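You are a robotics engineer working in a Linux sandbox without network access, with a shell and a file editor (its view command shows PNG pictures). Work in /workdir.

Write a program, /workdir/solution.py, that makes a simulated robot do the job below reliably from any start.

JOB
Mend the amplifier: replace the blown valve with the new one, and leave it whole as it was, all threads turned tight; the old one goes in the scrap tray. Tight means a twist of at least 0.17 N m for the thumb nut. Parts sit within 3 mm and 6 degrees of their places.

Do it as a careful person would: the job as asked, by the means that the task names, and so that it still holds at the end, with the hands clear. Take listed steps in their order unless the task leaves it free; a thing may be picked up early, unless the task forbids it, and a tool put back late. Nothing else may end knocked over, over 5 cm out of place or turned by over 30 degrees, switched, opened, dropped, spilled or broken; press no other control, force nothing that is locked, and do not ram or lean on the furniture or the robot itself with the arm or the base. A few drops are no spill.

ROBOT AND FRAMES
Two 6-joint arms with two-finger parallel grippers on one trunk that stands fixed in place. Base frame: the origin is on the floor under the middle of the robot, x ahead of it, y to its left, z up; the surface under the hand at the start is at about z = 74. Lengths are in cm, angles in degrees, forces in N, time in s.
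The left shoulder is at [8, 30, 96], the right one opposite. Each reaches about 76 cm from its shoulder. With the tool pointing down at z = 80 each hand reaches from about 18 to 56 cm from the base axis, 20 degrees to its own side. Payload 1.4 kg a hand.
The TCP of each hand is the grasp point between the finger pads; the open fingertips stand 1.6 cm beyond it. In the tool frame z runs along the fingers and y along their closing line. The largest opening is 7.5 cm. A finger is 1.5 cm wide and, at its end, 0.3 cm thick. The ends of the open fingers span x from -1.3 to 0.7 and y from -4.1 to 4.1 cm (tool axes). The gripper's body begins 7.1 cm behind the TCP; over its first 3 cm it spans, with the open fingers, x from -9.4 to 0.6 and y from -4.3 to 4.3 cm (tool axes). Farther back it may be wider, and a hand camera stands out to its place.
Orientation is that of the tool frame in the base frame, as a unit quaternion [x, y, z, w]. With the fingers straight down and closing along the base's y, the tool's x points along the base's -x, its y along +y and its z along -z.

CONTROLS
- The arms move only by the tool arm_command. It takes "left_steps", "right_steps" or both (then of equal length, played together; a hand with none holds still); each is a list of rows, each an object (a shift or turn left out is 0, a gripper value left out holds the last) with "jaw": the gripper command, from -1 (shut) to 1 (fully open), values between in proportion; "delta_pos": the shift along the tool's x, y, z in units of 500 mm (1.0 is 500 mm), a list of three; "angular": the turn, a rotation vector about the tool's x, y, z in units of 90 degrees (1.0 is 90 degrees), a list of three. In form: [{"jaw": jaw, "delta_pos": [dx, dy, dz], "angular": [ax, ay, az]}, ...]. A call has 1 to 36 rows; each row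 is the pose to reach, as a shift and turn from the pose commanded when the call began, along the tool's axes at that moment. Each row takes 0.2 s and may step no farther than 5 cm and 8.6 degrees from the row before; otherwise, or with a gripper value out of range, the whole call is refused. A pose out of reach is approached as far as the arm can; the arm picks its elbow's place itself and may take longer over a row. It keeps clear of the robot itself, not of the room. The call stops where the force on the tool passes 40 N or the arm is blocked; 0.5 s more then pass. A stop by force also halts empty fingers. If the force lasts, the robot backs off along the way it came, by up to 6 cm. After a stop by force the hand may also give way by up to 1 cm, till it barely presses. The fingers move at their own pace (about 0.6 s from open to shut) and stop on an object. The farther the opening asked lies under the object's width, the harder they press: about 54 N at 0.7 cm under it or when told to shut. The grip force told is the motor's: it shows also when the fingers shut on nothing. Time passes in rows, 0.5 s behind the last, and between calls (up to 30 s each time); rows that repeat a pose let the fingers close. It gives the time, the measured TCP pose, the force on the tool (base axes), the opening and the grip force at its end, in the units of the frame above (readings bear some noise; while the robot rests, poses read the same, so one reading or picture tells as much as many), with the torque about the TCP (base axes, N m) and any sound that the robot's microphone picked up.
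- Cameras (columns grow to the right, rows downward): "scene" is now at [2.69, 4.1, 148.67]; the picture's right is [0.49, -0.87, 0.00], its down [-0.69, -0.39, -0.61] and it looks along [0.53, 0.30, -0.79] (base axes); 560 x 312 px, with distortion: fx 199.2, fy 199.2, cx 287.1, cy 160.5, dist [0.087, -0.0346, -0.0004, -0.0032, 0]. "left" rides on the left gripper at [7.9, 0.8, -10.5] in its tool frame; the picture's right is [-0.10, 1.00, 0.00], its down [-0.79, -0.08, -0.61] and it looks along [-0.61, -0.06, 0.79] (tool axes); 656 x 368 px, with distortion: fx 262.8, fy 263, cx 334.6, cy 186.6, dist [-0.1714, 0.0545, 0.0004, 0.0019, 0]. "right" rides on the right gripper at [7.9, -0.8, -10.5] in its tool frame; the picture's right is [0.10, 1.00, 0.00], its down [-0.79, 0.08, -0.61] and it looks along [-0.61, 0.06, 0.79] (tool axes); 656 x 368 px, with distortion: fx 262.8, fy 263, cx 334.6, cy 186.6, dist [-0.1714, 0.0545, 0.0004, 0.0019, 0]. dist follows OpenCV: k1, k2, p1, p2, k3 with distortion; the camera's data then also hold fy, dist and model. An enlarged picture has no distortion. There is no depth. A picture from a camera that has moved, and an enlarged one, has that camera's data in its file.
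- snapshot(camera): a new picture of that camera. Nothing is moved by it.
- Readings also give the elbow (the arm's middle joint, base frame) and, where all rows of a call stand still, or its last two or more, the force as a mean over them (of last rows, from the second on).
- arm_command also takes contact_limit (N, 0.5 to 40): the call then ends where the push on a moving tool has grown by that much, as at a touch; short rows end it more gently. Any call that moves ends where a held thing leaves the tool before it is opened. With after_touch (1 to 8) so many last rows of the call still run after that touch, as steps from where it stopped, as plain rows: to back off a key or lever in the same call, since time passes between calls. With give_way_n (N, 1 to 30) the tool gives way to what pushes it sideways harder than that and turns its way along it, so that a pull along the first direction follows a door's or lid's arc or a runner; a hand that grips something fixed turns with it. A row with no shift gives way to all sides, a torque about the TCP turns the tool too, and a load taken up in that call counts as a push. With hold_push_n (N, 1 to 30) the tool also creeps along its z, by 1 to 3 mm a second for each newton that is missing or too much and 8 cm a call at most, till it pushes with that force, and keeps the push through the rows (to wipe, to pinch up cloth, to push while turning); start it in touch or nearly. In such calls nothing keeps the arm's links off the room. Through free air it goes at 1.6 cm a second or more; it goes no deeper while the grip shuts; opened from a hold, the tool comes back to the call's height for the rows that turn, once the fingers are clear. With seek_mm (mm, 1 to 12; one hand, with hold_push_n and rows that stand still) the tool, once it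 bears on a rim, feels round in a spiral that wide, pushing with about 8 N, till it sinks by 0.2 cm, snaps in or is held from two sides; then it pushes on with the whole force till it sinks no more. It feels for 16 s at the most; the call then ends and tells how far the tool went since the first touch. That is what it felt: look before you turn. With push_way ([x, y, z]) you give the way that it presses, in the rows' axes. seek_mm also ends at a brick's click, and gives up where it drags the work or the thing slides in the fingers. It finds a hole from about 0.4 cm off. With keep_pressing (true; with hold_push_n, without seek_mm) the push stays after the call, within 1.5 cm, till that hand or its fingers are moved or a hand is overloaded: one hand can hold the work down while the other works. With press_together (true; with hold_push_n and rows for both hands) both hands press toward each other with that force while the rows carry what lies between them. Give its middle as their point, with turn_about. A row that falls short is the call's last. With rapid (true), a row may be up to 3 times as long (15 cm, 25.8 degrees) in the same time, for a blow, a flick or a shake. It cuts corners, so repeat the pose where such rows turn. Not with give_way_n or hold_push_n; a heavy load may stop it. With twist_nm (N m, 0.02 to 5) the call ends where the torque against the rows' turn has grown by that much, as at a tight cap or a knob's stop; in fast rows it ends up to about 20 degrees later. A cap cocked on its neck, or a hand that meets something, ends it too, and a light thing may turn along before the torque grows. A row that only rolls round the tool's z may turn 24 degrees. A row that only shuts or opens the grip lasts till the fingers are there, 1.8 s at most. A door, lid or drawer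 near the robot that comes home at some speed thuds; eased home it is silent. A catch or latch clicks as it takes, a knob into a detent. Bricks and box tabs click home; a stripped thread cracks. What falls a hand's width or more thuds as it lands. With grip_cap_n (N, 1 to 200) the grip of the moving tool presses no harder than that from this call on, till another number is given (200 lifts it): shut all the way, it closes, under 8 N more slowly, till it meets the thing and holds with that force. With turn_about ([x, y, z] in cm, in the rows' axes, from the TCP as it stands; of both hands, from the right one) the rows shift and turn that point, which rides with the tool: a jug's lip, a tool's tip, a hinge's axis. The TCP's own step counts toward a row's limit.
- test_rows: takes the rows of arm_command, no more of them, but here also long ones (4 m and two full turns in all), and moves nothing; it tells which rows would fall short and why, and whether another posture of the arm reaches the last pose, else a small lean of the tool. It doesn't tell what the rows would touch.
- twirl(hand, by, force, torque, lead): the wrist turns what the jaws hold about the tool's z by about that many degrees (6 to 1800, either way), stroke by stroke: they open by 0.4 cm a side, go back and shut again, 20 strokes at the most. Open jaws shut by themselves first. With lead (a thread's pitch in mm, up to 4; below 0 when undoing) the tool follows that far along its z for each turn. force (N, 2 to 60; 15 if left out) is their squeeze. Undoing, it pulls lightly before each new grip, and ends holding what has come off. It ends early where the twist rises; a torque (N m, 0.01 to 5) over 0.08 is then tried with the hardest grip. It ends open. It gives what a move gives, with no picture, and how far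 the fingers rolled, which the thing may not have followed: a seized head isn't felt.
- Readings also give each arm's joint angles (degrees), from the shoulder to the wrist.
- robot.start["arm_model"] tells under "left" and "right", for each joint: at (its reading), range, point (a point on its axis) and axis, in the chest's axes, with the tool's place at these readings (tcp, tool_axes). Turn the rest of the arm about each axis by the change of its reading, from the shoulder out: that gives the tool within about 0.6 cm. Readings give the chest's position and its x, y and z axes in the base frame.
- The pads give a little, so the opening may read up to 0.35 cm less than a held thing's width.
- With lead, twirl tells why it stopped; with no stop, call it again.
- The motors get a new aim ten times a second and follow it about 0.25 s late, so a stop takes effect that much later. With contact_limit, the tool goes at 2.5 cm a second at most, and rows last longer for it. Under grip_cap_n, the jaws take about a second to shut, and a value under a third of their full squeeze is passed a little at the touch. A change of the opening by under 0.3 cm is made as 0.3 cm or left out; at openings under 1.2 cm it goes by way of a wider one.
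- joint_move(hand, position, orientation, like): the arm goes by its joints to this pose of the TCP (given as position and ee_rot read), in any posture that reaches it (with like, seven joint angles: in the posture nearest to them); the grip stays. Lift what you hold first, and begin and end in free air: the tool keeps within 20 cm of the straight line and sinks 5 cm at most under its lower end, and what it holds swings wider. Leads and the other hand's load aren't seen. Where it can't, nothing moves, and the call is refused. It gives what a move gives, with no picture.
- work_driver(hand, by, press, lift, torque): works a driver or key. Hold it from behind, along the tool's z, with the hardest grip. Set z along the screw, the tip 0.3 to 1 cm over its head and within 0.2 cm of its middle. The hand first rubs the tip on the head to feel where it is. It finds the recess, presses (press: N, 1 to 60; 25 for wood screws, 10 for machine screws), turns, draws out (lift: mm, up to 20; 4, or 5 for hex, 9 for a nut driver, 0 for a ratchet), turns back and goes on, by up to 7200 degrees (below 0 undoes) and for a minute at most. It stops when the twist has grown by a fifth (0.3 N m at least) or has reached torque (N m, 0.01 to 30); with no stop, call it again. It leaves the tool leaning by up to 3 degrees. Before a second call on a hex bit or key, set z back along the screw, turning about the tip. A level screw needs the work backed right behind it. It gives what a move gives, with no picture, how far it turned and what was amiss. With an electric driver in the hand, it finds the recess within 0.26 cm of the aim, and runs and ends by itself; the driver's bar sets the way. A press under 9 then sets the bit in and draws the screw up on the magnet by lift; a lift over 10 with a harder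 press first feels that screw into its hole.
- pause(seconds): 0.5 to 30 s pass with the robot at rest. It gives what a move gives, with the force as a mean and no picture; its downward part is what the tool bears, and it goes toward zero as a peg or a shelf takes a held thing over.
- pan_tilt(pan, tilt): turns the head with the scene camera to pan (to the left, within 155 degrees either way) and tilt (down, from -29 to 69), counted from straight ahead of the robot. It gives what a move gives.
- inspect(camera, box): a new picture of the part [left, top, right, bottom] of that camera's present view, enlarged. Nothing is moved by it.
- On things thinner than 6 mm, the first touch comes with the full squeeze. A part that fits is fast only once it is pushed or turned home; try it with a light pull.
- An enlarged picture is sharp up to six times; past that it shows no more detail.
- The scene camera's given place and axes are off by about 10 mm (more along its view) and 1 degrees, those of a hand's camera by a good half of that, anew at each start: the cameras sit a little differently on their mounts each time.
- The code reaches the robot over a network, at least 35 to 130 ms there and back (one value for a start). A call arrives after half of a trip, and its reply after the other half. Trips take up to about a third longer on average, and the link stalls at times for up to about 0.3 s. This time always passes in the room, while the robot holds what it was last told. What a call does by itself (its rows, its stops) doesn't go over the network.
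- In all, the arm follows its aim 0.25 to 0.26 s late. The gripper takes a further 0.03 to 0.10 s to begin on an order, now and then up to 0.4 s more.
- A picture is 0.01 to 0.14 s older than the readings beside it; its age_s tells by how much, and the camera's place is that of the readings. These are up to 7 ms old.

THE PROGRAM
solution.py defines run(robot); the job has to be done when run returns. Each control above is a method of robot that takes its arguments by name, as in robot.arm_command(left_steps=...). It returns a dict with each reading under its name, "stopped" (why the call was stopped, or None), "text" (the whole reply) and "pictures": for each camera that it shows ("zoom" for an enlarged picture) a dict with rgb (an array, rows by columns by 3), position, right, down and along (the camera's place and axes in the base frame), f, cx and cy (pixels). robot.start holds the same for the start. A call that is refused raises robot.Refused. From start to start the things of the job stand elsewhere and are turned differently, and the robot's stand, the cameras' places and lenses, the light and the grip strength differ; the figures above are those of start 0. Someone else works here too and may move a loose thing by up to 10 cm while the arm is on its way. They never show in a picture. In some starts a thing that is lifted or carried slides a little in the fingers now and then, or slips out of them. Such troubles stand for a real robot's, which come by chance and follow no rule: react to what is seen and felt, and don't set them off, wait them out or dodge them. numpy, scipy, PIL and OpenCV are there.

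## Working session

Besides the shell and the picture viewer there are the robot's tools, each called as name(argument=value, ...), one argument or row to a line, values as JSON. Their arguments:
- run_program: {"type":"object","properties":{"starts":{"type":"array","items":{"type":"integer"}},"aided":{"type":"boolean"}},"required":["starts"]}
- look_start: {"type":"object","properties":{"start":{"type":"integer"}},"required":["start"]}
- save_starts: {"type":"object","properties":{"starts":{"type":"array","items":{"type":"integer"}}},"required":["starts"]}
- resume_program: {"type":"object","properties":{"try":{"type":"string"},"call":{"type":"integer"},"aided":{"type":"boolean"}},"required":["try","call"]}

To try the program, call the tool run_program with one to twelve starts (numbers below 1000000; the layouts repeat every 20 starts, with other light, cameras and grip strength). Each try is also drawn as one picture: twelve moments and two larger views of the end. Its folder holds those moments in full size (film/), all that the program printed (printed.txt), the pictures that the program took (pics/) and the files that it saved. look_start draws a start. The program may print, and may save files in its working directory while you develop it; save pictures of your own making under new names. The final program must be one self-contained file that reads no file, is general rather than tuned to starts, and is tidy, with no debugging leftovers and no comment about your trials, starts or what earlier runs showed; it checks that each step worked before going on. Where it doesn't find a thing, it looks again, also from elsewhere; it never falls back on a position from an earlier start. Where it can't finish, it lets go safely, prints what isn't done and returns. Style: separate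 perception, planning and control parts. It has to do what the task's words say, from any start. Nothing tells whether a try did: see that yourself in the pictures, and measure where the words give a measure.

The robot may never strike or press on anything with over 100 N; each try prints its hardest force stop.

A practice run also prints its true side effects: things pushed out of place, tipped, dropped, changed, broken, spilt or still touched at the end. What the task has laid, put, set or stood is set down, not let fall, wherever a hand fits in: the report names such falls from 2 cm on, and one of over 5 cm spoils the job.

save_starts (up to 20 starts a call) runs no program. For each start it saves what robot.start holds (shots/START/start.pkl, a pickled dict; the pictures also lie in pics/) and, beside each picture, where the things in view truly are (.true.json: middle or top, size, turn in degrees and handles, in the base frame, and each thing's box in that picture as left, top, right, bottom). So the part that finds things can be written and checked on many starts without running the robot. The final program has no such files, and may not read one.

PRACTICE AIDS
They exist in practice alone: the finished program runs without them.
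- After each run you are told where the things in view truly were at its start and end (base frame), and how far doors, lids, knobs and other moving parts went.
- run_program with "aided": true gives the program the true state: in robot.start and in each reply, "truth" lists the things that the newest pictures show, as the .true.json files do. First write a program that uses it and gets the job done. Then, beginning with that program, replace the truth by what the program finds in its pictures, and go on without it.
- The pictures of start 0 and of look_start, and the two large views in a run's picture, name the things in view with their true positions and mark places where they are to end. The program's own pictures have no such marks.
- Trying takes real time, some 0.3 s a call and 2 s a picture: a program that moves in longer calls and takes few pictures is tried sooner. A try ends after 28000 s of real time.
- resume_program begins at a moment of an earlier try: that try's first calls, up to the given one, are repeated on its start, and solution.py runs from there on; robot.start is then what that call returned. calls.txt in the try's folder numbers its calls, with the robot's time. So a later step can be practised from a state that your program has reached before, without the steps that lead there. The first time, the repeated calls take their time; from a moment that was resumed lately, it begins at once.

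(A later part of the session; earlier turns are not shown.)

```bash
cd /workdir/dev; cat p6_world.py
```

```text
# =============================================================================
# Perception: the things of the job and where they are
# =============================================================================

PINCH = np.array([-0.1, 0.0, 0.9])


def standing(period):
    """The ways to stand for a thing that looks the same after turning by `period`."""
    return turn_z(np.arange(0, period, 15.0))


def lying(middle, height, tilt):
    """The ways to lie for a round thing, with its middle over the origin."""
    return standing(360) @ shift(0, 0, height) @ turn_y(tilt) @ shift(0, 0, -middle)


def fit_outline(view, likeness, solids, poses, reach, loyalty=0.0):
    """Slide a small body level, by `reach` at most, till pixels of its colour fill its outline and no more.

    Of several poses, the first is kept unless another has more support by `loyalty`.
    """
    cell, half, middle = 0.06, 3.3, apply(poses[0], bounding_ball(solids)[0])
    pattern, ground = (view.project(table_grid(middle, size, cell, middle[2]))[0] for size in (half, half + reach))
    seen, fits = sample(likeness, ground), []
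    for pose in poses:
        outline = view.outline(pose, solids)
        inside = sample(outline, pattern) > 0.5
        ring = ndimage.binary_dilation(inside, iterations=7) & ~inside
        template = inside / max(inside.sum(), 1) - ring / max(ring.sum(), 1)
        scores = cv2.matchTemplate(seen, np.float32(template), cv2.TM_CCORR)
        slide = cell * (np.array(np.unravel_index(scores.argmax(), scores.shape)) - len(scores) // 2)
        fits.append(Fit(shift(*slide, 0) @ pose, support=scores.max(), amount=np.sqrt(outline.sum())))
    return max(fits, key=lambda fit: fit.support + loyalty * (fit is fits[0]))


def face_shades(view, pose, radii):
    """Brightness along circles on the face of a nut that a view shows, and how squarely it shows the top."""
    facing, angles = unit(apply(inverse(pose), view.pose[:3, 3]))[2], np.linspace(0, 2 * np.pi, 48, endpoint=False)
    x, y = np.outer(radii, np.cos(angles)), np.outer(radii, np.sin(angles))
    pixels, depth = view.project(apply(pose, np.dstack([x, y, 0 * x + NUT_HEIGHT * (facing > 0)])))
    return np.log(view.colours(pixels, round(max(0.7, 0.02 * view.f / depth.mean()), 1)).mean(-1) + 20), facing


def hole_contrast(view, pose):
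    """How well the rim of a nut's hole shows where a pose has it."""
    (inner, outer, face), _ = face_shades(view, pose, (0.24, 0.44, 0.6))
    return np.median(np.abs(inner - outer) - np.abs(outer - face))


def right_way_round(view, pose):
    """A nut's pose, turned over if need be. The face that shows is plain unless it bears the collar."""
    over, radii = shift(0, 0, NUT_HEIGHT + COLLAR) @ turn_y(180), np.linspace(0.42, 0.98, 15)
    facing = face_shades(view, pose, radii)[1]
    if abs(facing) < 0.42:
        return pose
    top_shown = pose if facing > 0 else pose @ over
    shade = face_shades(view, top_shown, radii)[0]
    roughness = np.abs(shade[4:] + shade[:-4] - 2 * shade[2:-2]).max(0).mean()
    return top_shown if roughness < 0.15 else top_shown @ over


class Thing:
    """A thing of the job. It stands at `offset` from its carrier, or else in the base frame.

    `seat` is its place on the amplifier, `grasp` the number of its latest grasp among those of its
    `handling`, and `bias` the error, in the tool's frame, of its fit when it is in a hand. A fit
    with more support than `sure` leaves no doubt.
    """

    def __init__(self, name, solids, attitudes, seat=None, bulk=None, sure=0.62):
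        self.name, self.solids, self.attitudes, self.seat, self.sure = name, solids, attitudes, seat, sure
        self.bulk, self.balls = bulk or solids, cover(solids)
        self.slopes = np.unique(np.rint(angle_between(attitudes[:, :3, 2], UP)))
        self.known, self.carrier, self.offset = False, None, None
        self.handling, self.grasp, self.bias = None, None, np.eye(4)

    @property
    def pose(self):
        return self.offset if self.carrier is None else self.carrier.pose @ self.offset

    def middle(self, pose=None):
        return apply(self.pose if pose is None else pose, bounding_ball(self.solids)[0])

    def bottom(self, pose):
        return apply(pose, corners_of(self.solids))[:, 2].min()

    def floor(self, pose):
        """The height of what bears it."""
        return self.bottom(pose) if self.bottom(pose) > TABLE + 1.5 else TABLE

    def ways_to_rest(self):
        """Its attitudes, in groups of the same slope."""
        return [self.attitudes[np.abs(angle_between(self.attitudes[:, :3, 2], UP) - slope) < 1] for slope in self.slopes]

    def stands_on_table(self):
        return self.known and self.pose[2, 2] > 0.9 and self.floor(self.pose) == TABLE

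    def shown_in(self, view):
        return view.without_glare() if self.solids is NUT else view

    def put(self, pose, carrier=None):
        self.known, self.carrier = True, carrier
        self.offset = pose if carrier is None else inverse(carrier.pose) @ pose

    def come_to_rest(self):
        """Tip into the nearest of the ways to rest on a table."""
        axis, middle = self.pose[:3, 2], self.middle()
        tips = self.slopes - angle_between(axis, UP)
        tip = turn(np.radians(tips[np.abs(tips).argmin()]) * unit(np.cross(UP, axis)))
        self.put(shift(middle) @ tip @ shift(-middle) @ self.pose)

    def lose(self):
        self.put(self.pose)
        self.known = False


class World:
    """What is believed about the table, and how pictures correct it."""

    def __init__(self, calibration, arms):
        self.calibration, self.arms, self.table = calibration, arms, TableMap()
        self.uncluttered = self.table.explained
        valve_seat, valve_attitudes = shift(0, 0, DECK + 0.1), lying(4, 1.5, 92)
        nut_attitudes = np.vstack([standing(1), lying(0.7, NUT_RADIUS, 90), [shift(0, 0, NUT_HEIGHT) @ turn_y(180)]])
        self.chassis = Thing("amplifier", CHASSIS, standing(360))
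        self.nuts = [Thing("thumb nut", NUT, nut_attitudes, shift(x, 0, DECK + CAGE_HEIGHT)) for x in (-STUD_X, STUD_X)]
        self.cage = Thing("guard cage", CAGE, standing(180), shift(0, 0, DECK), CAGE_BULK)
        self.bar = Thing("keeper bar", BAR, standing(180), shift(0, 0, DECK + SHIELD_HEIGHT), sure=0.7)
        self.shield = Thing("valve shield", SHIELD, np.vstack([standing(1), lying(4.4, 2.04, 90)]), shift(0, 0, DECK))
        self.old_valve = Thing("blown valve", valve_solids("brown"), valve_attitudes, valve_seat, sure=0.73)
        self.new_valve = Thing("new valve", valve_solids("black"), valve_attitudes, valve_seat, sure=0.73)
        self.tray = Thing("scrap tray", TRAY, standing(180), bulk=TRAY_BULK)
        self.stand = Thing("valve stand", STAND, standing(180))
        self.covers = [*self.nuts, self.cage, self.bar, self.shield]
        self.things = [self.chassis, *self.covers, self.old_valve, self.new_valve, self.tray, self.stand]
        self.chassis.carrier, self.chassis.offset = calibration, np.eye(4)
        for part in (*self.covers, self.old_valve):
            part.carrier, part.offset = self.chassis, part.seat

    def load(self, arm):
        return next((thing for thing in self.things if thing.carrier is arm), None)

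    def fitted(self, part):
        return part.carrier is self.chassis

    def present(self):
        return [thing for thing in self.things if (self.chassis if self.fitted(thing) else thing).known]

    def shape(self, thing):
        """A thing's solids with those of the parts fitted to it."""
        return thing.solids + [solid.shifted(part.offset[:3, 3])
                               for part in self.things if part.carrier is thing for solid in part.solids]

    def arm_body(self, arm):
        return np.eye(4), [Balls(*arm_balls(arm.hand, arm.true_joints, arm.opening))]

    def own_bodies(self, view):
        """The robot as a view shows it."""
        return [(np.eye(4), TRUNK)] + [(arm.pose, finger_solids(arm.opening)) if hand == view.camera
                                       else self.arm_body(arm) for hand, arm in self.arms.items()]

    def surroundings(self, view, thing):
        return self.own_bodies(view) + [(other.pose, other.solids) for other in self.present()
                                        if other is not thing and other.carrier is not thing]

    def map_table(self, view):
        colour, self.table = self.table.colour_in(view), TableMap()
        resting = [(thing.pose, thing.solids) for thing in self.present()]
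        self.table.update(view, colour, resting, self.own_bodies(view))
        self.uncluttered = self.uncluttered | self.table.explained

    def fit_fingers(self, view, before=None):
        """Fit the fingers in their own camera's view, going on from an earlier fit."""
        view.pose = CAMERA_MOUNT[view.camera]
        pose, doubt = np.eye(4), spread(view.pose, (0.4, 0.4, 0.7), 0.4)
        if before:
            pose, doubt = before.pose, 2 * before.covariance + 0.003 * doubt
        return fit_body([view], pose, finger_solids(self.arms[view.camera].opening), doubt, spacing=4)

    def observe_amplifier(self, view):
        """Learn from a picture of the amplifier. Returns False if it is not to be seen where it should be."""
        calibration, shape, others = self.calibration, self.shape(self.chassis), self.surroundings(view, self.chassis)
        calibration.loosen_amplifier(0.02, 0.05)
        doubt = 2 * calibration.amplifier_doubt(view) + spread(view.pose, 0.1, 0.3)
        fit = fit_body([view], calibration.amplifier, shape, doubt, others)
        if fit.support < 0.8:
            again = fit_body([view], fit.pose, shape, doubt / 4, others)
            fit = again if again.support > fit.support + 0.05 else fit
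        if fit.support < 0.6 or fit.amount < 40 or calibration.surprise(view, fit)[2] > 6.5:
            return False
        calibration.learn(view, fit)
        view.pose = calibration.true_camera(view.camera, view.reported, view.joints)
        return True

    def relearn_arm(self, view):
        """Learn an arm's errors afresh, if its camera's picture shows the amplifier."""
        before = self.calibration.covariance.copy()
        self.calibration.loosen_arm(view.camera)
        if self.observe_amplifier(view):
            return True
        self.calibration.covariance = before
        return False

    def brassiness(self, view, nut):
        """How much each pixel looks like the brass of a nut, with the other nut left out."""
        rgb = view.without_glare().blurred(1.0) / self.table.colour_in(view)
        brass = np.clip(5 * (rgb[..., 1] - rgb[..., 2]) / (rgb[..., 1] + rgb[..., 2] + 0.1) - 0.5, 0, 1)
        for other in self.present():
            if other in self.nuts and other is not nut:
                brass[view.outline(other.pose, [Cylinder(0, 0, NUT_RADIUS + 0.15, 0, NUT_HEIGHT + 0.1, "brass")])] = 0
        return brass

    def fit_resting(self, view, thing, guess, distance, angle):
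        """Fit a thing that may have slid and turned on the table by about so much."""
        if thing in self.nuts and guess[2, 2] < 0.9:
            middle = thing.middle(guess)
            poses = shift(middle) @ turn_z(angle * np.r_[0:7, -6:0]) @ shift(-middle) @ guess
            return fit_outline(view, self.brassiness(view, thing), NUT, poses, 3 * distance, loyalty=0.02)
        freedom = spread(shift(thing.middle(guess)), (distance, distance, 0.05), (0.3, 0.3, angle))
        fit = fit_body([thing.shown_in(view)], guess, self.shape(thing), self.calibration.camera_doubt(view) + freedom,
                       self.surroundings(view, thing), spacing=5)
        if thing is not self.chassis:
            # The distance told by its size is about as doubtful as the height of the table.
            ray, sunk = thing.middle(fit.pose) - view.pose[:3, 3], thing.floor(guess) - thing.bottom(fit.pose)
            fit.pose = shift(0.4 * sunk * ray[2] * ray / (ray @ ray)) @ fit.pose
        return fit

    def fit_gripped(self, view, thing, distance, angle):
        """Fit a thing that may have slid and swung between the fingers by about so much."""
        tool = self.arms[view.camera].pose
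        freedom = spread(tool @ shift(PINCH), (distance, 0.04, distance), (0.4, angle, 0.4))
        bias = tool @ thing.bias @ inverse(tool)
        fit = fit_body([thing.shown_in(view)], bias @ thing.pose, thing.solids, freedom,
                       self.surroundings(view, thing), spacing=5)
        fit.pose = inverse(bias) @ fit.pose
        return fit

    def fit_seated(self, view, part):
        """Fit a part that should be sitting on its seat."""
        pose = self.chassis.pose @ part.seat
        freedom = spread(shift(part.middle(pose)), (0.12, 0.12, 0.5), (1.5, 1.5, 1.5))
        return fit_body([view], pose, part.solids, freedom, self.surroundings(view, part), spacing=5)

    def tray_is_filled(self, view):
        """Whether something covers a part of the tray's floor."""
        x, y = combinations(np.linspace(-5.5, 5.5, 34), np.linspace(-4, 4, 25))
        pixels, depth = view.project(apply(self.tray.pose, np.column_stack([x, y, 0 * x + TRAY_FLOOR])))
        seen = view.contains(pixels) & (view.cast(pixels, self.own_bodies(view))[0] > depth)
        return (warmth(view.colours(pixels[None])[0][seen]) > -0.08).sum() > 20

    def resting_points(self, view, pixel):
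        """Where the middle of a nut that shows at a pixel can be: over the table, or on top of something."""
        points = [view.on_plane(pixel, TABLE + 0.7)]
        for thing in self.present():
            for solid in thing.bulk:
                point = view.on_plane(pixel, apply(thing.pose, solid.corners)[:, 2].max() + 0.7)
                if solid.distance(apply(inverse(thing.pose), [point - 0.7 * UP]))[0] < 0.2:
                    points.append(point)
        return [point for point in points if self.table.lookup(self.uncluttered & (self.table.inland > 0), point, False)]

    def nut_guesses(self, view, nut):
        """Places where a view shows a bit of brass that belongs to nothing else."""
        brass = self.brassiness(view, nut) > 0.8
        stats, pixels = cv2.connectedComponentsWithStats(brass.astype(np.uint8))[2:]
        pixels, sizes = pixels[1:], np.sqrt(stats[1:, cv2.CC_STAT_AREA]) / view.f
        hidden_from, found = view.cast(pixels, self.surroundings(view, nut))[0], []
        for pixel, size, limit in zip(pixels[sizes > 0.005], sizes[sizes > 0.005], hidden_from[sizes > 0.005]):
            for point in self.resting_points(view, pixel):
                depth = view.project(point)[1]
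                if depth < limit and 0.6 < size * depth < 3.4:
                    doubt = 0.1 * np.linalg.norm(point - nut.middle()) + abs(size * depth - 2)
                    found.append((doubt, shift(point - 0.7 * UP)))
        return [pose for _, pose in sorted(found, key=lambda hit: hit[0])[:4]]

    def guesses(self, view, thing):
        """Where in a view a lost thing may be, the likeliest first."""
        if thing in self.nuts:
            return self.nut_guesses(view, thing)
        found = scan(view, self.table, self.shape(thing), thing.attitudes, self.surroundings(view, thing), 4)
        if thing is not self.chassis and thing.offset is not None:
            found.sort(key=lambda hit: 0.003 * np.linalg.norm(thing.middle(hit[1]) - thing.middle()) - hit[0])
        return [pose for score, pose in found if score > 0.1]

    def recognise_nut(self, view, nut, guess, radius):
        brass, floor, fits = self.brassiness(view, nut), nut.floor(guess), []
        found = fit_outline(view, brass, NUT, shift(*nut.middle(guess)[:2], floor) @ nut.attitudes, radius)
        for attitudes in nut.ways_to_rest() if found.support > 0.5 else ():
            poses = shift(*nut.middle(found.pose)[:2], floor) @ np.concatenate([attitudes, turn_z(7.5) @ attitudes])
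            pose = right_way_round(view, fit_outline(view, brass, NUT, poses, 1.2).pose)
            fits.append(fit_outline(view, brass, NUT, [raised(pose, floor - nut.bottom(pose))], 0.6))
        best = max(fits, key=lambda fit: fit.support + np.clip(hole_contrast(view, fit.pose), 0, 0.2), default=found)
        return best.pose if best.support > 0.6 else None

    def recognise(self, view, thing, guess, radius):
        """The pose of a thing that a view shows within `radius` of a guess, if it does."""
        if thing in self.nuts:
            return self.recognise_nut(view, thing, guess, radius)
        near = guess[:3, 3] if thing is self.chassis else thing.middle(guess)
        others, fits = self.surroundings(view, thing), []
        for attitudes in thing.ways_to_rest():
            count = 2 if attitudes[0, 2, 2] < 0.7 else 1
            found = search(view, self.table, self.shape(thing), attitudes, near, radius, others, count)
            fits += [self.fit_resting(view, thing, guess, 0.8, 8) for score, guess in found if score > 0.15]
        best = max(fits, key=lambda fit: fit.support, default=None)
        return best.pose if best and best.support > thing.sure else None
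```

```bash
cd /workdir/dev; sed -n 325,485p p8_skills.py
```

```text
                return
            if not arm.grips(thing.handling.width + 0.3, 0.8):
                raise Trouble(f"the fingers missed the {thing.name}")
            thing.put(arm.pose @ inverse(rescue.grasp), arm)
            thing.grasp, thing.bias, arm.droop = None, np.eye(4), np.zeros(6)
            arm.move(raised(arm.pose, HOVER), step=0.6)
        self.travel(arm, raised(pose @ inverse(thing.offset), HOVER))
        self.sight_load(arm, thing)
        self.set_down(arm, thing, raised(pose, TABLE + 0.3 - thing.bottom(pose)))
        if len(thing.slopes) > 1:
            self.look_closely(thing)
        if not thing.known:
            raise Trouble(f"the {thing.name} has rolled away")

    def learn_bias(self, arm, part):
        """A gripped part on its seat is at a known place, which shows how its fit errs."""
        part.bias = np.eye(4)
        if self.sight_amplifier(arm.hand):
            fit = self.world.fit_gripped(self.picture_of(arm.hand, part, margin=25), part, 0.25, 2.5)
            if fit.support > 0.6 and np.linalg.norm(part.middle(fit.pose) - part.middle()) < 0.6:
                part.bias = inverse(arm.pose) @ fit.pose @ inverse(part.pose) @ arm.pose

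    def take_over(self, arm, thing, pose=None):
        """Note that a thing now rides with a hand, whose pads have centred and squared it."""
        grasp = shift(-PINCH) @ inverse(thing.handling.grasps[thing.grasp])
        slip = shift(-PINCH) @ inverse(arm.pose) @ (thing.pose if pose is None else pose) @ inverse(grasp)
        x, _, z, _, swing, _ = to_twist(slip)
        thing.put(arm.pose @ shift(PINCH) @ from_twist([x, 0, z, 0, swing, 0]) @ grasp, arm)

    def lift(self, arm, thing):
        """Take a gripped thing straight up off the table or the amplifier."""
        handling, tool = thing.handling, arm.pose
        height = handling.lift if self.world.fitted(thing) else HOVER
        arm.droop = np.zeros(6)
        if self.world.fitted(thing) and handling.snaps:
            for rise in (1.2, 2.0, 2.8, 3.6):
                arm.move(raised(tool, rise), step=0.4, rest=1)
                if arm.pose[2, 3] > tool[2, 3] + 0.4 + 0.3 * rise:
                    break
            else:
                arm.relax()
                raise Trouble(f"the {thing.name} does not come out")
        self.take_over(arm, thing, arm.pose @ inverse(tool) @ thing.pose)
        arm.move(raised(tool, max(2.0, arm.pose[2, 3] - tool[2, 3])), step=0.6)
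        arm.move(raised(tool, height), step=1.2)
        arm.settle(raised(tool, height), PINCH, 0.8, 5, tries=1)
        if not arm.grips(handling.width) or arm.pose[2, 3] < tool[2, 3] + height - 1.5:
            raise Trouble(f"the {thing.name} did not come along")

    def hand_over(self, valve, giving, taking):
        giver, taker = self.arms[giving.hand], self.arms[taking.hand]
        grasp, back = VALVE_HANDLING.grasps[taking.grasp], shift(0, 0, -HandOvers.BACK)
        self.sight_load(giver, valve)
        pose, spin = required(self.planner.hand_over(valve, giving, taking), f"pass the {valve.name} across")
        self.travel(giver, pose @ inverse(valve.offset))
        self.travel(taker, valve.pose @ spin @ grasp @ back, VALVE_HANDLING.opening + 0.4)
        view = self.picture_of(taker.hand, valve, margin=30)
        doubt = self.calibration.camera_doubt(view) + spread(shift(valve.middle()), 0.35, 2)
        fit = fit_body([view], valve.pose, valve.solids, doubt, self.world.surroundings(view, valve), spacing=5)
        pose = (fit.pose if fit.support > 0.6 else valve.pose) @ spin
        taker.move(pose @ grasp @ shift(0, 0, -3), step=1.2)
        taker.settle(pose @ grasp @ shift(0, 0, -3), PINCH, 0.15, 1.5, tries=2)
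        taker.move(pose @ grasp, step=0.8)
        taker.settle(pose @ grasp, PINCH, 0.12, 1.5, tries=2)
        taker.close(VALVE_HANDLING.force)
        if not taker.grips(VALVE_HANDLING.width):
            raise Trouble(f"the {taker.hand} hand missed the {valve.name}")
        valve.grasp, valve.bias = taking.grasp, np.eye(4)
        self.take_over(taker, valve, pose)
        giver.open(VALVE_HANDLING.opening)
        giver.move(giver.pose @ back, step=1.2)
        if not taker.grips(VALVE_HANDLING.width):
            raise Trouble(f"the {valve.name} slipped")

    def bring(self, thing, place, liked=None):
        """Get a thing into a hand that can put it at a place. Returns that arm and the pose."""
        for _ in range(12):
            self.locate(thing)
            usual = thing.carrier not in self.arms.values() or thing.grasp is not None
            plan = self.planner.transfer(thing, place(), liked=liked) if usual else None
            if plan is None and not self.world.fitted(thing):
                self.rescue(thing)
                continue
            arm = self.arms[required(plan, f"move the {thing.name}").holds[0].hand]
            if thing.carrier is arm and len(plan.holds) == 1:
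                return self.engage(arm.hand), plan.end
            if thing.carrier is arm:
                self.hand_over(thing, *plan.holds[:2])
            elif self.grasp(thing, plan.holds[0], plan.start):
                if self.world.fitted(thing):
                    self.learn_bias(arm, thing)
                self.lift(arm, thing)
        raise Trouble(f"cannot get the {thing.name} in hand")

    def release(self, arm, thing, carrier=None):
        """Let go of a thing where it stands and raise the hand clear of it."""
        arm.relax()
        thing.put(thing.pose, carrier)
        arm.open(thing.handling.opening)
        arm.move(backed_off(arm.pose, HOVER), step=1.2)

    def set_down(self, arm, thing, pose):
        """Lower a thing from just above its place till it is borne, and let go."""
        tool = pose @ inverse(thing.offset)
        arm.move(raised(tool, 1.2), step=1.2)
        lag = arm.pose[2, 3] - tool[2, 3] - 1.2
        if lag > 0.9:
            raise Trouble(f"something lies where the {thing.name} was to go")
        for depth in (0.55, 1.1, 1.7, 2.3):
            arm.move(raised(tool, -depth - lag), step=0.4, rest=1)
            if arm.pose[2, 3] - tool[2, 3] + depth > 0.35:
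                self.release(arm, thing)
                thing.come_to_rest()
                return
        raise Trouble(f"nothing bears the {thing.name}")

    def mate(self, arm, part, pose, bottom=0.0):
        """Feel a part down onto its seat, or to `bottom` above it. The hand keeps its grip."""
        handling, fitting = part.handling, Fitting(arm, self.world.chassis, part, pose)
        self.travel(arm, fitting.tool(handling.lift))
        self.need_amplifier(arm)
        self.sight_load(arm, part)
        arm.move(fitting.tool(handling.lift), step=1)
        for catch, following in zip((None, *handling.catches), (*handling.catches, None)):
            if following is None:
                fitting.lower(bottom - 0.6, (bottom + catch) / 2)
                break
            fitting.lower(following + 0.4, following + 1.0)
            if not fitting.guided and (catch is None or catch - following > 5):
                self.sight_amplifier(arm.hand)
                fitting.line_up(following + 0.4)
        if handling.slides:
            fitting.wiggle(bottom - 0.6, 0.3)
        arm.relax()
        part.put(self.world.chassis.pose @ shift(0, 0, bottom) @ fitting.seat, self.world.chassis)

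    def press_home(self, arm, part):
        """Push a gripped part down till it snaps in, or at least withstands a light pull."""
        tool, foot, self.rig.sounds = arm.pose, part.pose[:3, 3], ""
        arm.close(40)
        for force in (12, 21, 27, 32, 36):
            arm.push(tool, foot, force)
            if "snap" in self.rig.sounds:
                break
        arm.push(tool, foot, 0)
        if "snap" not in self.rig.sounds:
            tool = arm.pose
            arm.push(tool, foot, -5)
            risen = arm.pose[2, 3] - tool[2, 3]
            arm.push(tool, foot, 3)
            if risen > 0.3:
                raise Trouble(f"the {part.name} did not snap in")

    def check_seated(self, arm, part):
        """See that a part sits on its seat."""
        self.need_amplifier(arm)
        fit = self.world.fit_seated(self.picture_of(arm.hand, part, margin=20), part)
        off = np.linalg.norm(part.middle(fit.pose) - part.middle(self.world.chassis.pose @ part.seat))
        if fit.support < 0.5 or off > 0.6:
            part.lose()
            raise Trouble(f"the {part.name} does not sit right")
```

```bash
cd /workdir/dev; cat p2b_search.py; cat p5_control.py
```

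```text
# =============================================================================
# Perception: finding things on the table by their colours
# =============================================================================

def table_grid(centre, half, cell, height=TABLE):
    steps = np.arange(-round(half / cell), round(half / cell) + 1) * cell
    return np.stack(np.broadcast_arrays(centre[0] + steps[:, None], centre[1] + steps, height), -1)


def shade_and_tint(rgb, table_colour):
    """Brightness and hue of colours, measured against the table's."""
    ratio = np.asarray(rgb, float) / table_colour
    mean = ratio.mean(-1, keepdims=True)
    return np.log(mean[..., 0] + 0.1), (ratio - mean) / (mean + 0.15)


def likeness(shade, tint, name):
    own_shade, own_tint = shade_and_tint(COLOURS[name], COLOURS["table"])
    strength = np.linalg.norm(own_tint)
    spread_shade, spread_tint = 0.2 + 0.25 * strength + 0.06 * abs(own_shade), 0.09 + 0.22 * strength
    square = ((shade - own_shade) / spread_shade) ** 2 + ((tint - own_tint) ** 2).sum(-1) / spread_tint ** 2
    return np.exp(-0.5 * square)


def commonest_grey(rgb):
    rgb = rgb[(np.abs(warmth(rgb)) < 0.3) & (rgb.mean(1) > 45)]
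    if len(rgb) < 20:
        return np.array(COLOURS["table"], float)
    some = rgb[::len(rgb) // 600 + 1]
    shade, tint = shade_and_tint(some, np.median(rgb, axis=0))
    traits = np.column_stack([shade / 0.12, tint / 0.025])
    near = cdist(traits, traits) < 1
    return some[near[near.sum(1).argmax()]].mean(0)


def search(view, table, solids, attitudes, centre, radius, others=(), count=3):
    """The likeliest (score, pose) pairs for a body that rests on a table within `radius` of `centre`."""
    corners = apply(attitudes, corners_of(solids))
    extent, height = np.linalg.norm(corners[..., :2], axis=-1).max(), corners[..., 2].max() / 2
    cell = extent / 13
    half = extent + 1.2 * height + 3 * cell
    places = table_grid(centre, radius, cell)
    pattern = view.project(table_grid(centre, half, cell, TABLE + height))[0]
    ground = table_grid(centre, cell * (len(places) // 2 + len(pattern) // 2), cell, TABLE + height)
    pixels, depth = view.project(ground)
    hidden = view.cast(pixels.reshape(-1, 2), others)[0].reshape(depth.shape) < depth + 2 * height
    known = view.contains(pixels) & (depth > 2) & ~hidden
    blur = round(max(0.5, 0.35 * cell * view.f / max(np.median(depth), 2)), 1)
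    shade, tint = shade_and_tint(view.colours(pixels, blur), table.colour_in(view))
    bare = likeness(shade, tint, "table")
    evidence = {solid.colour: known * (likeness(shade, tint, solid.colour) - 0.5 * bare)
                for solid in solids if solid.weight}
    evidence["table"] = known * (bare - 0.5)
    scores = []
    for attitude in attitudes:
        names = view.cast(pattern.reshape(-1, 2), [(shift(*centre[:2], TABLE) @ attitude, solids)])[1]
        names = names.reshape(pattern.shape[:2])
        masks = {name: names == name for name in evidence}
        masks["table"] = ndimage.binary_dilation(names != "table", iterations=3) & masks["table"]
        weights = {name: np.sqrt(mask.sum()) for name, mask in masks.items()}
        scores.append(sum(cv2.matchTemplate(evidence[name].astype(np.float32), mask.astype(np.float32), cv2.TM_CCORR)
                          / max(weights[name], 1) for name, mask in masks.items()) / sum(weights.values()))
    scores, found = np.where(table.lookup(table.beyond, places, False), -1, scores), []
    for _ in range(count):
        best, row, column = np.unravel_index(scores.argmax(), scores.shape)
        found.append((scores[best, row, column], shift(places[row, column]) @ attitudes[best]))
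        alike = np.einsum("nij,ij->n", attitudes[:, :3, :3], attitudes[best, :3, :3]) > 2
        scores[alike[:, None, None] & (np.linalg.norm(places - places[row, column], axis=-1) < extent / 2)] = -1
    return found


def scan(view, table, solids, attitudes, others, count):
    """Like `search`, over all of the work area that the view shows."""
    pitch = 0.4 * (view.pose[2, 3] - TABLE)
    centres = table_grid((47, 0), 70, pitch).reshape(-1, 3) + [pitch / 2, pitch / 2, 0]
    pixels, depth = view.project(centres)
    centres = centres[view.contains(pixels, -30) & (depth > 2) & (np.abs(centres[:, :2] - (50, 0)) < (45, 68)).all(1)]
    rough = [hit for centre in centres
             for hit in search(view, table, solids, attitudes, centre, 0.55 * pitch, others, 2)]
    found = []
    for _, guess in sorted(rough, key=lambda hit: -hit[0])[:2 * count]:
        score, pose = search(view, table, solids, attitudes, guess[:3, 3], 4, others, 1)[0]
        if all((np.array(gap(pose, other)) > (2.5, 40)).any() for _, other in found):
            found.append((score, pose))
    return sorted(found, key=lambda hit: -hit[0])[:count]


class TableMap:
    """Where the table is bare, and how high unknown things on it can be."""

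    CELL, HIGHEST = 0.5, 30

    def __init__(self):
        self.points = table_grid((50, 0), 80, self.CELL)[70:270]
        self.bare = np.zeros(self.points.shape[:2], bool)
        self.beyond = np.zeros(self.bare.shape, bool)
        self.explained = np.zeros(self.bare.shape, bool)
        self.inland = np.zeros(self.bare.shape)
        self.tops = np.zeros(self.bare.shape)
        self.bound = np.full(self.bare.shape, float(self.HIGHEST))
        self.distances = np.full((*self.bare.shape, self.HIGHEST + 6), 99.0)

    def lookup(self, values, points, outside):
        """The values of the cells under base-frame points."""
        index = np.rint((points[..., :2] - self.points[0, 0, :2]) / self.CELL).astype(int)
        inside = ((index >= 0) & (index < self.bare.shape)).all(-1)
        index = np.where(inside[..., None], index, 0)
        if values.ndim == 3:
            layer = np.clip(np.rint(points[..., 2] - TABLE), 0, values.shape[2] - 1).astype(int)
            return np.where(inside, values[index[..., 0], index[..., 1], layer], outside)
        return np.where(inside, values[index[..., 0], index[..., 1]], outside)

    def colour_in(self, view):
        """The colour that a view shows the table in."""
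        if view.table_colour is None:
            points = self.points[self.bare] if self.bare.any() else table_grid((50, 0), 26, 1)
            pixels, depth = view.project(points.reshape(-1, 3)[:30000])
            view.table_colour = commonest_grey(view.colours(pixels[None], 1.5)[0][view.contains(pixels) & (depth > 2)])
        return view.table_colour

    def update(self, view, table_colour, things, hands):
        """Take in a view that shows the (pose, solids) pairs of known things and of the hands."""
        pixels, depth = view.project(self.points)
        seen = view.contains(pixels, 2) & (depth > 2) & (np.linalg.norm(self.points - view.pose[:3, 3], axis=-1) < 130)
        known, own = np.zeros_like(seen), np.zeros_like(seen)
        known[seen] = view.cast(pixels[seen], things)[0] < np.inf
        own[seen] = view.cast(pixels[seen], hands)[0] < np.inf
        blur = round(max(0.7, 0.45 * self.CELL * view.f / np.median(depth[seen])), 1)
        shade, tint = shade_and_tint(view.colours(pixels, blur), table_colour)
        traits = np.dstack([shade, 3 * tint])
        rough = np.linalg.norm(ndimage.morphological_gradient(traits, (3, 3, 1)), axis=-1)
        plain = seen & ~known & ~own & (rough < 0.085) & (np.linalg.norm(tint, axis=-1) < 0.07)
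        patches, count = ndimage.label(ndimage.binary_opening(plain, np.ones((3, 3))))
        halo, bare = ndimage.binary_dilation(known, iterations=8), np.zeros_like(seen)
        for patch in (patches == label for label in np.unique(patches[halo | self.bare]) if label):
            if patch.sum() > 60 and np.linalg.norm(np.median(tint[patch], axis=0)) < 0.03:
                bare |= patch
        bare = ndimage.binary_dilation(bare, np.ones((3, 3)))
        explained = bare | ndimage.binary_dilation(known, iterations=5) | ndimage.binary_dilation(own, iterations=6)
        standing = ndimage.binary_opening(seen & ~explained, np.ones((3, 3)))
        self.bare |= bare
        self.explained |= explained
        eye = view.pose[:3, 3]
        for height in np.arange(0, min(self.HIGHEST, 0.7 * (eye[2] - TABLE))):
            behind = eye + (self.points + height * UP - eye) * (eye[2] - TABLE) / (eye[2] - TABLE - height)
            self.bound[self.lookup(bare, behind, False) & (self.bound > height)] = height
            standing &= ~self.lookup(explained, behind, False)
            self.tops[standing & (self.tops <= height)] = height + 1
        extent = np.zeros(self.bare.shape, np.uint8)
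        if self.bare.any():
            cv2.fillConvexPoly(extent, cv2.convexHull(np.argwhere(self.bare)[:, ::-1].astype(np.int32)), 1)
        self.beyond = seen & (extent == 0) & self.bare.any()
        self.inland = ndimage.distance_transform_edt(extent, self.CELL)
        self.heights = np.minimum(self.bound, self.tops) * (self.inland > 2)
        empty = self.heights[..., None] <= np.arange(self.distances.shape[2])
        if not empty.all():
            self.distances = ndimage.distance_transform_edt(empty, (self.CELL, self.CELL, 1))

    def free(self):
        """For each cell, how far the table is bare around it."""
        return ndimage.distance_transform_edt(self.bare, self.CELL)

    def distance(self, points):
        """How far base-frame points are from unknown things."""
        return self.lookup(self.distances, points, 99.0)


# =============================================================================
# Control: the robot's calls, and moves to true poses
# =============================================================================

class Trouble(Exception):
    """A step did not work."""


class Rig:
    """The robot, its latest readings and its cameras."""

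    def __init__(self, robot):
        self.robot, self.readings = robot, dict(robot.start)
        self.lenses, self.sounds = dict(robot.start["pictures"]), ""
        self.calibration = Calibration()
        self.arms = {hand: Arm(self, hand) for hand in HANDS}

    def call(self, name, **arguments):
        before = {hand: arm.joints for hand, arm in self.arms.items()}
        try:
            reply = getattr(self.robot, name)(**arguments)
        except self.robot.Refused as refusal:
            raise Trouble(f"the robot refused {name}: {refusal}") from refusal
        self.readings.update(reply)
        self.sounds += str(reply.get("heard") or "")
        for hand, arm in self.arms.items():
            if np.abs(arm.joints - before[hand]).max() > 0.15:
                self.calibration.arm_moved(hand, arm.joints - before[hand])
        return reply

    def place_view(self, view):
        view.pose = self.calibration.true_camera(view.camera, view.reported, view.joints)
        return view

    def camera(self, camera):
        if camera == "scene":
            return self.calibration.true_camera(camera, camera_pose(self.lenses[camera]), None)
        return self.arms[camera].pose @ self.calibration.mount[camera]

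    def picture(self, camera, points=None, margin=8):
        """A view of the whole field, or enlarged to some base-frame points."""
        lens = self.lenses[camera]
        size = np.array(lens["rgb"].shape[1::-1], float)
        low, high = np.zeros(2), size
        if points is not None:
            local = apply(inverse(self.camera(camera)), points)
            flat = np.clip(local[:, :2] / np.maximum(local[:, 2:], 1), -1.5, 1.5)
            k1, k2 = lens.get("dist", (0, 0))[:2]
            square = (flat ** 2).sum(1, keepdims=True)
            pixels = lens["f"] * flat * (1 + k1 * square + k2 * square ** 2) + [lens["cx"], lens["cy"]]
            low, high = np.clip(pixels.min(0) - margin, 0, size), np.clip(pixels.max(0) + margin, 0, size)
            half = size * np.clip(((high - low) / size).max(), 1 / 6, 1) / 2
            middle = np.clip((low + high) / 2, half, size - half)
            low, high = middle - half, middle + half
        picture = self.call("inspect", camera=camera, box=[int(v) for v in np.rint(np.r_[low, high])])["pictures"]["zoom"]
        view = View(picture)
        view.camera, view.joints = camera, self.arms[camera].joints if camera in HANDS else None
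        return self.place_view(view)

    def overview(self, pan):
        """Turn the head and take a picture of its whole field."""
        self.call("pan_tilt", pan=pan, tilt=57.0)
        self.lenses["scene"] = self.call("snapshot", camera="scene")["pictures"]["scene"]
        return self.picture("scene")


class Arm:
    """One arm. Poses given to it are true ones; `aim` is what its motors were last told."""

    OPEN = 7.5
    STIFFNESS = np.array([80, 80, 80, 10, 10, 10])  # N m per radian

    def __init__(self, rig, hand):
        self.rig, self.hand = rig, hand
        self.aim = self.read
        self.droop = np.zeros(6)

    def reading(self, name):
        return np.array(self.rig.readings[f"{self.hand}_{name}"], float)

    @property
    def read(self):
        return shift(self.reading("position")) @ turn(Rotation.from_quat(self.reading("ee_rot")).as_rotvec())

    @property
    def joints(self):
        q, side = self.reading("joint angles"), SIDE[self.hand]
        return np.array([-side * q[0], q[1], q[3], q[4], side * (q[5] - 90), -side * q[6]])

    @property
    def true_joints(self):
        return self.joints + self.rig.calibration.joint_errors(self.hand)

    @property
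    def pose(self):
        return self.rig.calibration.true_tool(self.hand, self.read, self.joints)

    @property
    def opening(self):
        return float(self.reading("width"))

    def aim_for(self, pose):
        return self.aim_at(self.rig.calibration.joints_for(self.hand, pose) + self.droop)

    def aim_at(self, joints):
        return arm_frames(self.hand, np.clip(joints, JOINT_RANGE[:, 0] + 0.5, JOINT_RANGE[:, 1] - 0.5))[-1]

    def play(self, aims, opening=None, expected="torque grew", **options):
        """Send motor poses as rows. Returns False if the expected kind of stop ended them."""
        for first in range(0, len(aims), 36):
            rows = []
            for aim in aims[first:first + 36]:
                twist = to_twist(inverse(self.aim) @ aim)
                rows.append({"delta_pos": (twist[:3] / 50).tolist(), "angular": (twist[3:] * 2 / np.pi).tolist()})
                if opening is not None:
                    rows[-1]["jaw"] = float(np.clip(2 * opening / self.OPEN - 1, -1, 1))
            reply = self.rig.call("arm_command", **{self.hand + "_steps": rows}, **options)
            self.aim = self.read if reply["stopped"] or "out of reach" in reply["text"] else aim
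            if expected in str(reply["stopped"]):
                return False
            if reply["stopped"]:
                raise Trouble(f"the {self.hand} arm was stopped ({reply['stopped']})")
        return True

    def follow(self, poses, step=3.5, opening=None, rest=0, **options):
        """Go through true poses on straight lines, at most `step` cm a row."""
        aims, last = [], self.aim
        for pose in poses:
            goal = self.aim_for(pose)
            twist = to_twist(inverse(last) @ goal)
            distance, angle = gap(last, goal)
            count = max(1, int(np.ceil(max(distance / step, angle / 8.2))))
            aims += [last @ from_twist(twist * (i + 1) / count) for i in range(count)]
            last = goal
        self.play(aims + aims[-1:] * rest, opening, **options)

    def move(self, pose, **options):
        self.follow([pose], **options)

    def trim(self, pose, gain):
        """Learn from how far the joints have stayed short of a pose that they were told."""
        calibration = self.rig.calibration
        goal, told = calibration.joints_for(self.hand, pose), solve_arm(self.hand, self.aim)[0]
        self.droop = np.clip(told - goal + gain * (goal - calibration.joints_for(self.hand, self.pose)), -3, 3)

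    def settle(self, pose, point=(0, 0, 0), distance=0.07, angle=0.5, tries=5):
        """Nudge the joints against their friction till a point of the tool is where `pose` has it."""
        for _ in range(tries):
            near = np.linalg.norm(apply(self.pose, point) - apply(pose, point)) < distance
            if near and gap(self.pose, pose)[1] < angle or self.reading("contact_force")[2] > 10:
                return
            self.trim(pose, 0.9)
            self.play([self.aim_for(pose)])

    def relax(self):
        """Stop pressing on whatever the hand touches."""
        self.droop = np.zeros(6)
        self.move(self.pose, step=0.5)

    def push(self, pose, point, force):
        """Press down with a force at a base-frame point, without letting the tool leave `pose`."""
        joints = self.rig.calibration.joints_for(self.hand, pose)
        torques = joint_twists(self.hand, joints).T @ np.r_[-force * UP, np.cross(point, -force * UP)] / 100
        told = np.linspace(solve_arm(self.hand, self.aim)[0], joints + np.degrees(torques / self.STIFFNESS), 5)
        self.play([self.aim_at(joints) for joints in told[[1, 2, 3, 4, 4, 4]]], expected="blocked")

    def close(self, force):
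        self.play([self.aim], 0, grip_cap_n=force)

    def open(self, opening):
        """Open the fingers, and wait till they have let go."""
        for _ in range(3):
            self.play([self.aim], opening)
            if self.opening > opening - 0.45:
                return
        raise Trouble(f"the {self.hand} hand does not open")

    def grips(self, width, slack=0.5):
        return abs(self.opening - width) < slack and self.reading("gripper_force") > 4
```

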